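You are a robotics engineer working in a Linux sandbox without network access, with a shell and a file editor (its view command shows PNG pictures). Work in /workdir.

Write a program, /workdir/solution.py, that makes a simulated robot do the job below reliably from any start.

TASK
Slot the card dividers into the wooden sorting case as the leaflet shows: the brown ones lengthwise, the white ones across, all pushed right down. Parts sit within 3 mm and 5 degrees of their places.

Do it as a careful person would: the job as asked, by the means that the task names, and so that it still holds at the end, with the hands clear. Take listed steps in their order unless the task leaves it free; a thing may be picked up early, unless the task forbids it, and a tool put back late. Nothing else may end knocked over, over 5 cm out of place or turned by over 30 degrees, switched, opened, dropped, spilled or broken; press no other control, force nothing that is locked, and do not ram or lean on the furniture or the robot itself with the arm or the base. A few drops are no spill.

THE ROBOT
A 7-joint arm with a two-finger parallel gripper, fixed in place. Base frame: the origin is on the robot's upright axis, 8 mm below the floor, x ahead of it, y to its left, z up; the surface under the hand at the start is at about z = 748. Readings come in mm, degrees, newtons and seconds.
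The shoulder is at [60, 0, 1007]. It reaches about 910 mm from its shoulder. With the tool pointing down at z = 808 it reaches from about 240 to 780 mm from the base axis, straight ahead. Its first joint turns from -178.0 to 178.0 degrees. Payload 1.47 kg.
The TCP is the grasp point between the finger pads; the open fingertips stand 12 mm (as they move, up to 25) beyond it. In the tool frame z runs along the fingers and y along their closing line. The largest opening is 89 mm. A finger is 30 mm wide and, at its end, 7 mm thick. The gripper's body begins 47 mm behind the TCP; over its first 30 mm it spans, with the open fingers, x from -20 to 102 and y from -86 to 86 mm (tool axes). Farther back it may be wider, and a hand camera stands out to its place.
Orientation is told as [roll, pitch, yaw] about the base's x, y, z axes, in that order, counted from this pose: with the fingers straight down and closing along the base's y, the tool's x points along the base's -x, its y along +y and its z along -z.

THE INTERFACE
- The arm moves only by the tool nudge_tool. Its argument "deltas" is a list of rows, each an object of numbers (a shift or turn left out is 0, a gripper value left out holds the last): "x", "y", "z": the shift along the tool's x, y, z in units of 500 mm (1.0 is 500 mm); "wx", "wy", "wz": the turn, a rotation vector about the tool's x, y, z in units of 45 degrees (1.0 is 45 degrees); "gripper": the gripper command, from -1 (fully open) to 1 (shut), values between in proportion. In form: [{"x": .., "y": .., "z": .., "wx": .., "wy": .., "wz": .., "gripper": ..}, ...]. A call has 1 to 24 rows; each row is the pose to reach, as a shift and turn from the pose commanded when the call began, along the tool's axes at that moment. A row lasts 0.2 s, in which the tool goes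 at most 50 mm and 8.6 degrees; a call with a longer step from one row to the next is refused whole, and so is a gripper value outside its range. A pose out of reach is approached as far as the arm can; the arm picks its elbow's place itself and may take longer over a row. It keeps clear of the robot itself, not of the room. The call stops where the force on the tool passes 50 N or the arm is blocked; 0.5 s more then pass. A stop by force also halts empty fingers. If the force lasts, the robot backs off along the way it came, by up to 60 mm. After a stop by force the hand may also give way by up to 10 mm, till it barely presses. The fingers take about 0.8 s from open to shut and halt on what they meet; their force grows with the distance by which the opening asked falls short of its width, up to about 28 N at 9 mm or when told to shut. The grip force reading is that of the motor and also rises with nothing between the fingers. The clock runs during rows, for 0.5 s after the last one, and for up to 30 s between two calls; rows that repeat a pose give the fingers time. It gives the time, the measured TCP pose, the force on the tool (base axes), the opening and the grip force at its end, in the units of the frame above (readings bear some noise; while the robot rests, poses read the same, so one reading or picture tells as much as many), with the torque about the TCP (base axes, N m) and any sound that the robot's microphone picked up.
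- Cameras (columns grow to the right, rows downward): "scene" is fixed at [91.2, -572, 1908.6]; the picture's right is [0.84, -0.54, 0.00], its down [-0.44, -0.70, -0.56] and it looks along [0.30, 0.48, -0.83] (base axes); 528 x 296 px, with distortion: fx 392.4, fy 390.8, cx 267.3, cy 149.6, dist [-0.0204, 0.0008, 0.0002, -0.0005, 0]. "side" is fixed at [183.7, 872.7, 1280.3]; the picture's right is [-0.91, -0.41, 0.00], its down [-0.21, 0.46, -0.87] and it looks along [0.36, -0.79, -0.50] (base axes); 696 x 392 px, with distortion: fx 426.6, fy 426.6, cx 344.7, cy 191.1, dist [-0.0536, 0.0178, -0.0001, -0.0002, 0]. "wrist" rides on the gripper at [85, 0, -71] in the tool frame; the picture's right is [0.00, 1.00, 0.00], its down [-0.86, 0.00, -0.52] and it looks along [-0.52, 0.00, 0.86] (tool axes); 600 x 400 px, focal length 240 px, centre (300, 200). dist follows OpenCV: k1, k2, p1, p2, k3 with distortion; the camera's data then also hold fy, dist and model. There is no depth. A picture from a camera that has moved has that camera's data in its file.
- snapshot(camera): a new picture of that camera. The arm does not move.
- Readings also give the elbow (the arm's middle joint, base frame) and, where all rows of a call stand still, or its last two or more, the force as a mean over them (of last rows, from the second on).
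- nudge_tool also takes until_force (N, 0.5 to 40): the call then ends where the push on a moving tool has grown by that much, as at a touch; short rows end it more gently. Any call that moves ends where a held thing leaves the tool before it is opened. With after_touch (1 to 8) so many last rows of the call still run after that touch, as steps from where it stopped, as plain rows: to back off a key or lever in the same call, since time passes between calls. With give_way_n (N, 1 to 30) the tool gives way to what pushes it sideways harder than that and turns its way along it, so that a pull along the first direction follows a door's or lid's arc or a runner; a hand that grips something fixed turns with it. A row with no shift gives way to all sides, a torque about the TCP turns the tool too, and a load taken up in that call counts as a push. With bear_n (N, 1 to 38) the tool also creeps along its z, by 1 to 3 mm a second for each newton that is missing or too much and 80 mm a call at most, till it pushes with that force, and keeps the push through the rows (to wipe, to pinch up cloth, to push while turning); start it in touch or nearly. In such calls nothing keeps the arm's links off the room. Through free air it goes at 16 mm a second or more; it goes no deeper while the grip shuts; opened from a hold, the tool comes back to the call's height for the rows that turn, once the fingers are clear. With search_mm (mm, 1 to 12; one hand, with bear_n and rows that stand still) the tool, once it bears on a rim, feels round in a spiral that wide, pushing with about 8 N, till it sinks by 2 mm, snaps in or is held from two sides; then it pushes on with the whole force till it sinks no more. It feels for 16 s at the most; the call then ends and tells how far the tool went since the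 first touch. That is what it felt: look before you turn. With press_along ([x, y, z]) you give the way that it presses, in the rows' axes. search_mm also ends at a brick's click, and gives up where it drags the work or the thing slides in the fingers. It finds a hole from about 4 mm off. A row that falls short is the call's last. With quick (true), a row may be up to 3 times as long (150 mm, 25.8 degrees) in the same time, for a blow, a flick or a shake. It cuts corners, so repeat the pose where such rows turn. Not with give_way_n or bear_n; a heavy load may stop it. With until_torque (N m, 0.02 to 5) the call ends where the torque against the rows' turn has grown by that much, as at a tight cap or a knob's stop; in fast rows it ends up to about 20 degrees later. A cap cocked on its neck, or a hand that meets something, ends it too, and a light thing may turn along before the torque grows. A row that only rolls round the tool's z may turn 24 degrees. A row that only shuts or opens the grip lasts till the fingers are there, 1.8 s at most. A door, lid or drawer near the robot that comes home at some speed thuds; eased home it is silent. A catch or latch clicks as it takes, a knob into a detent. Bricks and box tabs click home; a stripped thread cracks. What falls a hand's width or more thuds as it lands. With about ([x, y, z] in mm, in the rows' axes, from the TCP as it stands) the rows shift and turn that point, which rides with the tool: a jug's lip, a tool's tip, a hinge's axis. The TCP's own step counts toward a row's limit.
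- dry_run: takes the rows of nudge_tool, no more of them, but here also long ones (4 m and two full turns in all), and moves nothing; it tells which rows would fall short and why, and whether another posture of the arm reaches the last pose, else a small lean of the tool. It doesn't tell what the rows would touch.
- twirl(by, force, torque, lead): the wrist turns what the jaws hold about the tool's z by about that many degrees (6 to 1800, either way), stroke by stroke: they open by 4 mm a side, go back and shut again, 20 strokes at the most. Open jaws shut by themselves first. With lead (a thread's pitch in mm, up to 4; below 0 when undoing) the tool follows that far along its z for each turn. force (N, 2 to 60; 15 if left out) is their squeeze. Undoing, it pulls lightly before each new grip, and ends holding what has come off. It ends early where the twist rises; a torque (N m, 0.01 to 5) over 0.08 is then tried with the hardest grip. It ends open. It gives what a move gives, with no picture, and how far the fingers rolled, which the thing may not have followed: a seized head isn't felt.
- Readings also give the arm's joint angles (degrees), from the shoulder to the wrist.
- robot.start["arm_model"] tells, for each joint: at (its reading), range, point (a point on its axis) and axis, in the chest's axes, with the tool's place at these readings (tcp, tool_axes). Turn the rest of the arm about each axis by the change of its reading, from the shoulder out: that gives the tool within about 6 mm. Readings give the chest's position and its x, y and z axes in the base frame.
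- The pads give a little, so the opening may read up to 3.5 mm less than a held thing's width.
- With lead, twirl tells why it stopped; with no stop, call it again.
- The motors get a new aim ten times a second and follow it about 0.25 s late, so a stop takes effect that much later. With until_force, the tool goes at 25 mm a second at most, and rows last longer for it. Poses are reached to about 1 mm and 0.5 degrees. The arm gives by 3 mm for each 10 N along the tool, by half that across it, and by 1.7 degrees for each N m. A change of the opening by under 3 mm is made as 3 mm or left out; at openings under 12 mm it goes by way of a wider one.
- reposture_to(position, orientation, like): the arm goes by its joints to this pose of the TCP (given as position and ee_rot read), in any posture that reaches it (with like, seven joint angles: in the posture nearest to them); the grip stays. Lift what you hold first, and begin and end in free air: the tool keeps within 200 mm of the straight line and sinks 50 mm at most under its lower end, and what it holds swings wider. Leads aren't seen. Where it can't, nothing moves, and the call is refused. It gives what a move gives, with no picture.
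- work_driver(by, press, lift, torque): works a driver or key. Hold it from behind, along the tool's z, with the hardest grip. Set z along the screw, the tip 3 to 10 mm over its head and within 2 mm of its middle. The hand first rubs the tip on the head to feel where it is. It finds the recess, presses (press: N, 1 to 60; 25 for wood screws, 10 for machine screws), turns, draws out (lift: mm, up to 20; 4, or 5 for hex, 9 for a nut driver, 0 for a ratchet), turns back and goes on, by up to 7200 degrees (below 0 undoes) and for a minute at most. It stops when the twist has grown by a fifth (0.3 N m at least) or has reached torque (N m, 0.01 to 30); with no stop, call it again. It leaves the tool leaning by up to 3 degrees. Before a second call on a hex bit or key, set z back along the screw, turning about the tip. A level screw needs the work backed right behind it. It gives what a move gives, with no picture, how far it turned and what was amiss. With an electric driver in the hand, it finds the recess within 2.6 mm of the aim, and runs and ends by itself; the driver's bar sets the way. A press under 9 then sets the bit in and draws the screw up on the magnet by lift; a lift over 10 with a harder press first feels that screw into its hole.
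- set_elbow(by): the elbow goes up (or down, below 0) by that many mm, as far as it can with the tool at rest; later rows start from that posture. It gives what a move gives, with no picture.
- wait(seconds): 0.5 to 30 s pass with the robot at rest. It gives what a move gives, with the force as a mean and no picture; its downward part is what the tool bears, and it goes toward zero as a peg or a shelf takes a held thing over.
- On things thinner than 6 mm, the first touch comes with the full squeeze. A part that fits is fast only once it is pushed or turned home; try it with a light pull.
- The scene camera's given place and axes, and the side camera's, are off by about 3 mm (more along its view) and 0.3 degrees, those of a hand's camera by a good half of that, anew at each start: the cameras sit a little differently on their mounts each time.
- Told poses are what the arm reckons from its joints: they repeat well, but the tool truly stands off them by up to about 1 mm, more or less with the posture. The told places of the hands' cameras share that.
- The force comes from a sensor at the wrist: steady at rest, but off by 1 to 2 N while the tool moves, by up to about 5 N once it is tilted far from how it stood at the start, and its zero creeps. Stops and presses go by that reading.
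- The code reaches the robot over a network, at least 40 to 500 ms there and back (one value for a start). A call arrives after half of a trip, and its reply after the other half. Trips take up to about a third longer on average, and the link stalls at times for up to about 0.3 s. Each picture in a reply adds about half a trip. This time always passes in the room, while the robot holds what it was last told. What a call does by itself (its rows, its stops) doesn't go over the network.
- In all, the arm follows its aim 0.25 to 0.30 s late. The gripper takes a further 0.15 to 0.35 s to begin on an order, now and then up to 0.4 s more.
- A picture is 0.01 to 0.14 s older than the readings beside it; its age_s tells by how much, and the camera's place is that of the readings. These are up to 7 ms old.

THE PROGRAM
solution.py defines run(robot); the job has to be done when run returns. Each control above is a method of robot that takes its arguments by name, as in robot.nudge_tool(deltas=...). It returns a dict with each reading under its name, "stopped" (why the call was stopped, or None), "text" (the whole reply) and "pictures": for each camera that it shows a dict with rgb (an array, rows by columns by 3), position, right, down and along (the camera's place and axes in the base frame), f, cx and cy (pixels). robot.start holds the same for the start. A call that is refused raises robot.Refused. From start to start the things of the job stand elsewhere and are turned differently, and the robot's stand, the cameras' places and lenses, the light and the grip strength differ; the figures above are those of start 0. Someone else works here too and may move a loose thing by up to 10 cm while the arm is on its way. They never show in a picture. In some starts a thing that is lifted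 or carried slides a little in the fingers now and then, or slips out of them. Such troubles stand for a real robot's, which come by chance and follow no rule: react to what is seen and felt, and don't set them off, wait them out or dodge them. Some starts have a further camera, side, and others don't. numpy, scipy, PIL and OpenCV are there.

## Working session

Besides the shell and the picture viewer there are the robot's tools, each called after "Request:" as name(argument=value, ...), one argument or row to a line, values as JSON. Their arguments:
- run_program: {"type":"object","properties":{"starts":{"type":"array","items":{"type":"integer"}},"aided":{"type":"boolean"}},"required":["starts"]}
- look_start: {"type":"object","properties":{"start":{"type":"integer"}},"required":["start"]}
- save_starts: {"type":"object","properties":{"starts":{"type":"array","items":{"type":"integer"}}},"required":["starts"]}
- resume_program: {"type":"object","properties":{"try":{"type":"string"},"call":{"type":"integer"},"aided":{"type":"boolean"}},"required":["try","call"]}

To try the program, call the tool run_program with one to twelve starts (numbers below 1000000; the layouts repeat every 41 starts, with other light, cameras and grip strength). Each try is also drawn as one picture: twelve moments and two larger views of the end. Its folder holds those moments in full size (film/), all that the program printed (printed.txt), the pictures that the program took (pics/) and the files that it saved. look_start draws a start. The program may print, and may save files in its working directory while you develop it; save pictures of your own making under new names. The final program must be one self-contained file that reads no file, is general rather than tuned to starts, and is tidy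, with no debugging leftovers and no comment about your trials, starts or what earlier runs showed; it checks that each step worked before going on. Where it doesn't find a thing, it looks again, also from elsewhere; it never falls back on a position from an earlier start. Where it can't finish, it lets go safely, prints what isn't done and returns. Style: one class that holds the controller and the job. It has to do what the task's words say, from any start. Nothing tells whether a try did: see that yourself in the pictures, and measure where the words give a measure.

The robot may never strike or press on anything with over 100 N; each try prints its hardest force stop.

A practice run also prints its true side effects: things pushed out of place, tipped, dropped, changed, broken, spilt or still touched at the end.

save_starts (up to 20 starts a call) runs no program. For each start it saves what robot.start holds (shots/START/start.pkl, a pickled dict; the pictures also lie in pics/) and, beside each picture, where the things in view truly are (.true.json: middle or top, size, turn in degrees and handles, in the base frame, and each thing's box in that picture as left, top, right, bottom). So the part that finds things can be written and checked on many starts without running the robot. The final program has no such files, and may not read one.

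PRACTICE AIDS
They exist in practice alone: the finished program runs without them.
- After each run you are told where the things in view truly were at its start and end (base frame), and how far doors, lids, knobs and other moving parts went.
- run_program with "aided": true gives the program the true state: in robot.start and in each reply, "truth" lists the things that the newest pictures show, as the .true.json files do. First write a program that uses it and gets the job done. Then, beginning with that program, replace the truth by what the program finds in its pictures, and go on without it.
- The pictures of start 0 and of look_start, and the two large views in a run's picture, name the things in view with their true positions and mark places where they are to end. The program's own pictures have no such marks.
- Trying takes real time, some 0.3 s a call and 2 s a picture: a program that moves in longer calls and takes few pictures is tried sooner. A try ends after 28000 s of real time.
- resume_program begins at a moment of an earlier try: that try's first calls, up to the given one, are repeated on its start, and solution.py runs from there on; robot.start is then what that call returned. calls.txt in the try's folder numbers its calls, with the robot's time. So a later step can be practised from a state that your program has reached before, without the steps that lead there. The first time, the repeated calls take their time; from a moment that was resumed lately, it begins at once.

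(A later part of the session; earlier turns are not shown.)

View /tmp/s56.png

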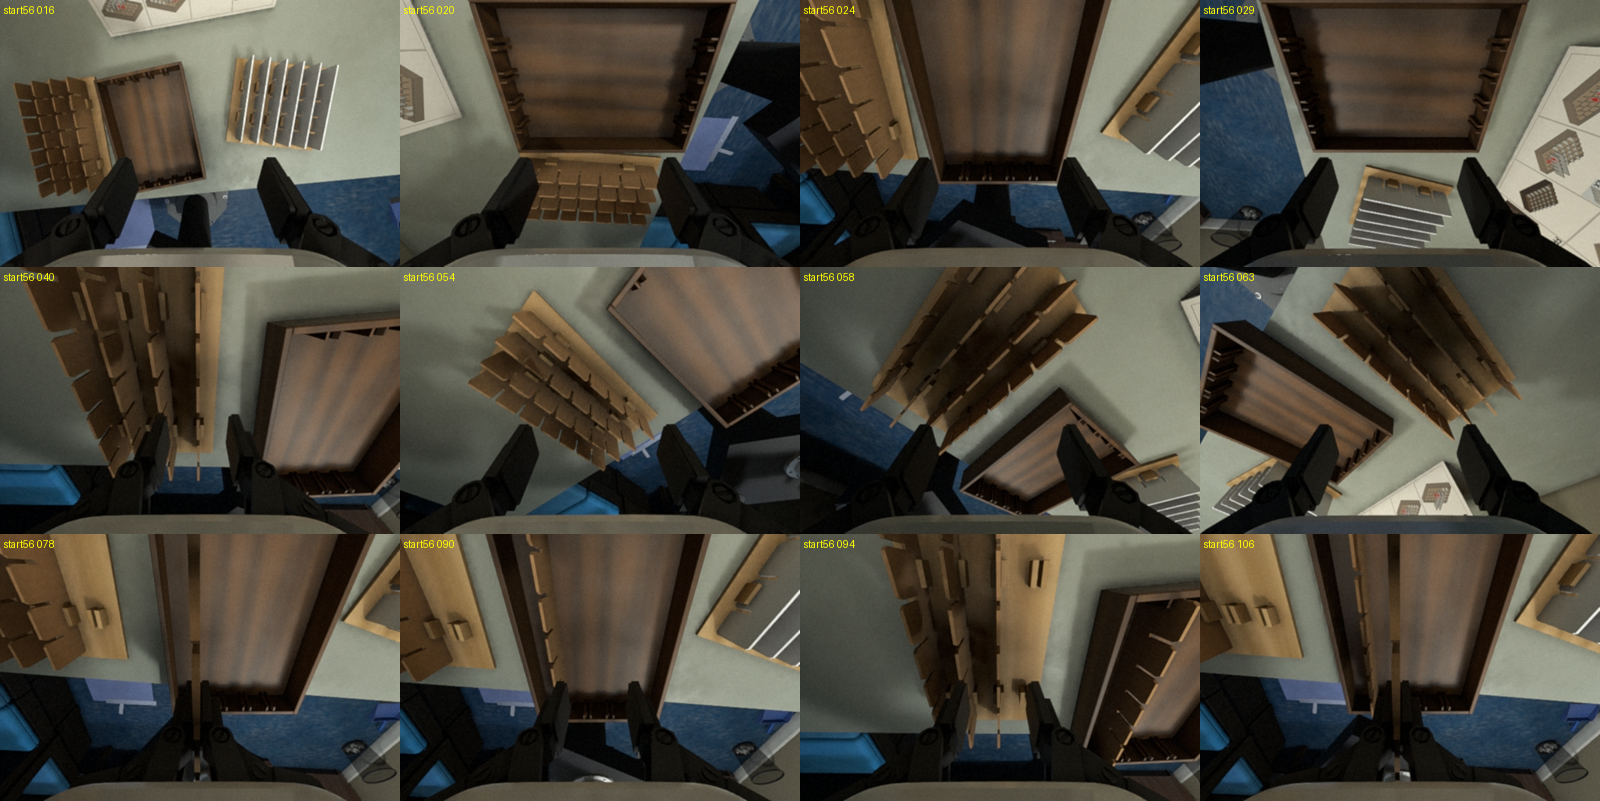

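View /workdir/runs/033_start62/film.png

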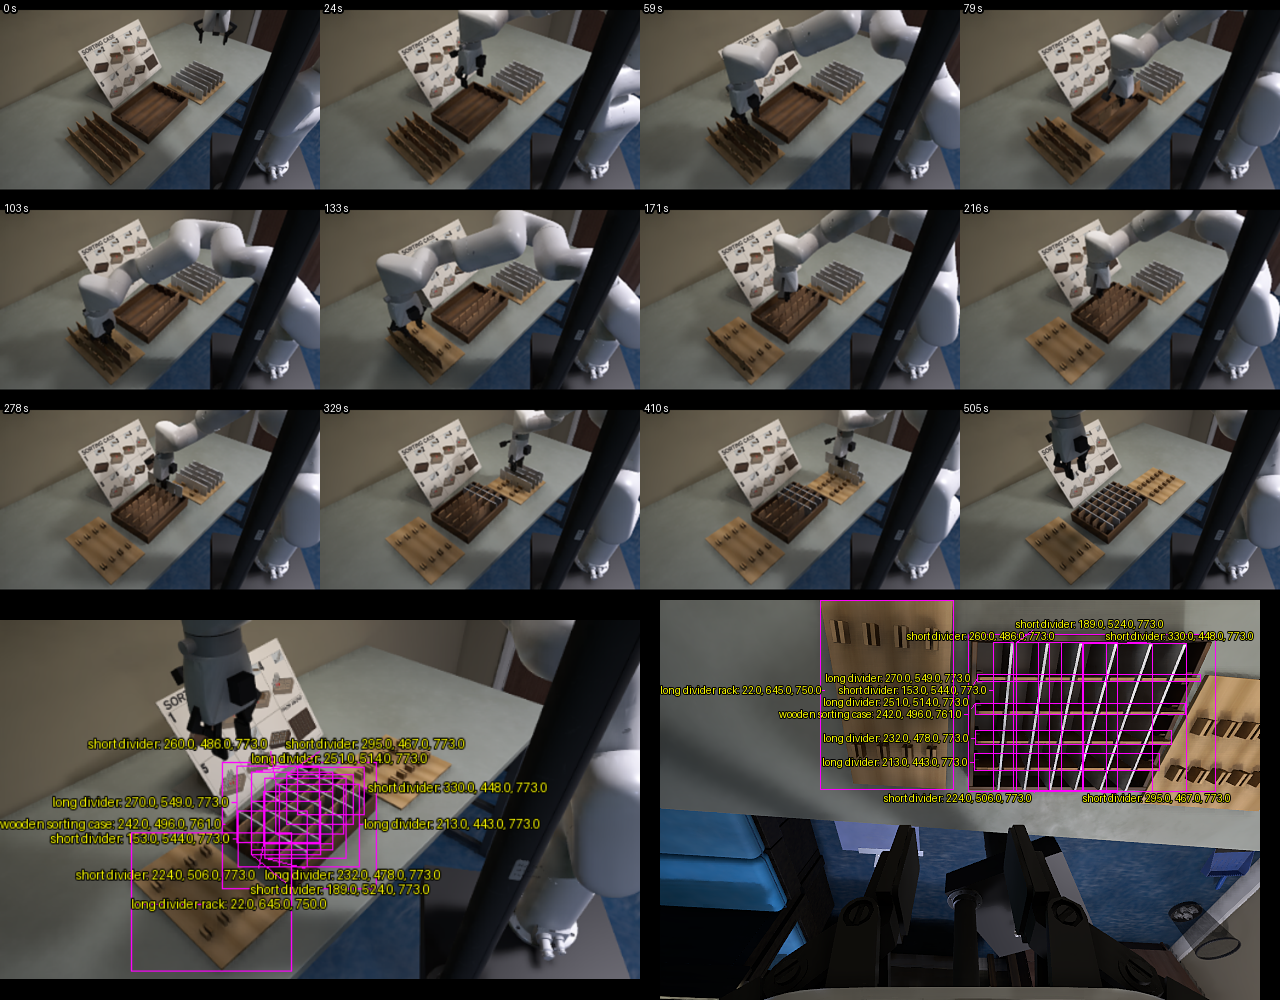

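```bash
cd /workdir && python3 - <<'E'
import glob,os
from PIL import Image,ImageDraw
def pics(d,calls):
    S=[int(l.split()[0]) for l in open(f'runs/{d}/calls.txt') if 'snapshot' in l]
    fs=sorted(glob.glob(f'runs/{d}/pics/*_wrist.png'))
    print(d,len(S),len(fs)); fs=fs[-len(S):]
    return [(d[4:]+' call %d'%c,fs[S.index(c)]) for c in calls]
P=pics('033_start62',[136,151,204,219])+pics('033_start66',[93,123,143,160])+pics('033_start55',[17,29])+pics('033_start57',[16,28])
W=Image.new('RGB',(1600,801))
for i,(t,f) in enumerate(P):
    im=Image.open(f).convert('RGB').resize((400,267)); ImageDraw.Draw(im).text((4,4),t,fill='yellow'); W.paste(im,(i%4*400,i//4*267))
W.save('/tmp/s62.png')
E
sed -n 137,148p runs/033_start62/calls.txt | tr '\n' ';'; echo; sed -n 205,216p runs/033_start62/calls.txt | tr '\n' ';'; echo; sed -n 181,191p runs/033_start62/calls.txt | tr '\n' ';'; echo; cmp solution.py runs/033_start55/solution.py && echo final-is-tested
```

```text
033_start62 42 43
033_start66 46 47
033_start55 40 41
033_start57 40 41
137 226.5 s dry_run;138 227.8 s nudge_tool;139 228.6 s nudge_tool;140 230.6 s nudge_tool;141 233.6 s nudge_tool;142 234.8 s nudge_tool;143 236.6 s nudge_tool;144 237.6 s nudge_tool;145 238.4 s nudge_tool;146 240.2 s nudge_tool;147 241.0 s nudge_tool;148 241.1 s snapshot;
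205 330.2 s dry_run;206 331.6 s nudge_tool;207 332.4 s nudge_tool;208 334.4 s nudge_tool;209 337.4 s nudge_tool;210 338.8 s nudge_tool;211 340.9 s nudge_tool;212 341.7 s nudge_tool;213 342.5 s nudge_tool;214 344.3 s nudge_tool;215 345.1 s nudge_tool;216 345.2 s snapshot;
181 294.6 s dry_run;182 296.0 s nudge_tool;183 297.0 s nudge_tool;184 299.0 s nudge_tool;185 302.0 s nudge_tool;186 303.2 s nudge_tool;187 305.2 s nudge_tool;188 306.0 s nudge_tool;189 308.4 s nudge_tool;190 310.0 s nudge_tool;191 310.0 s snapshot;
final-is-tested
```

View /tmp/s62.png

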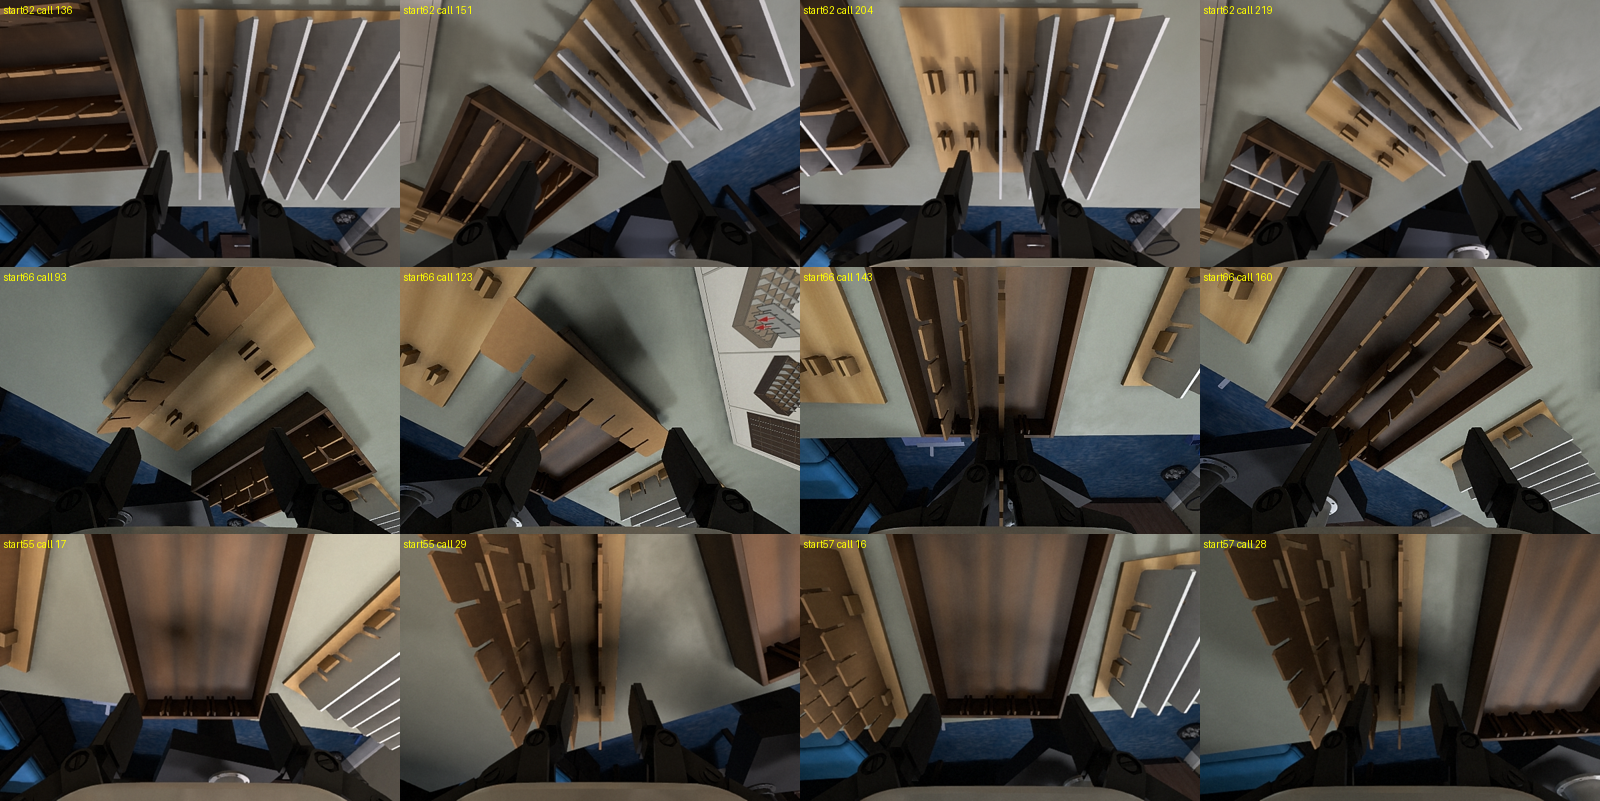

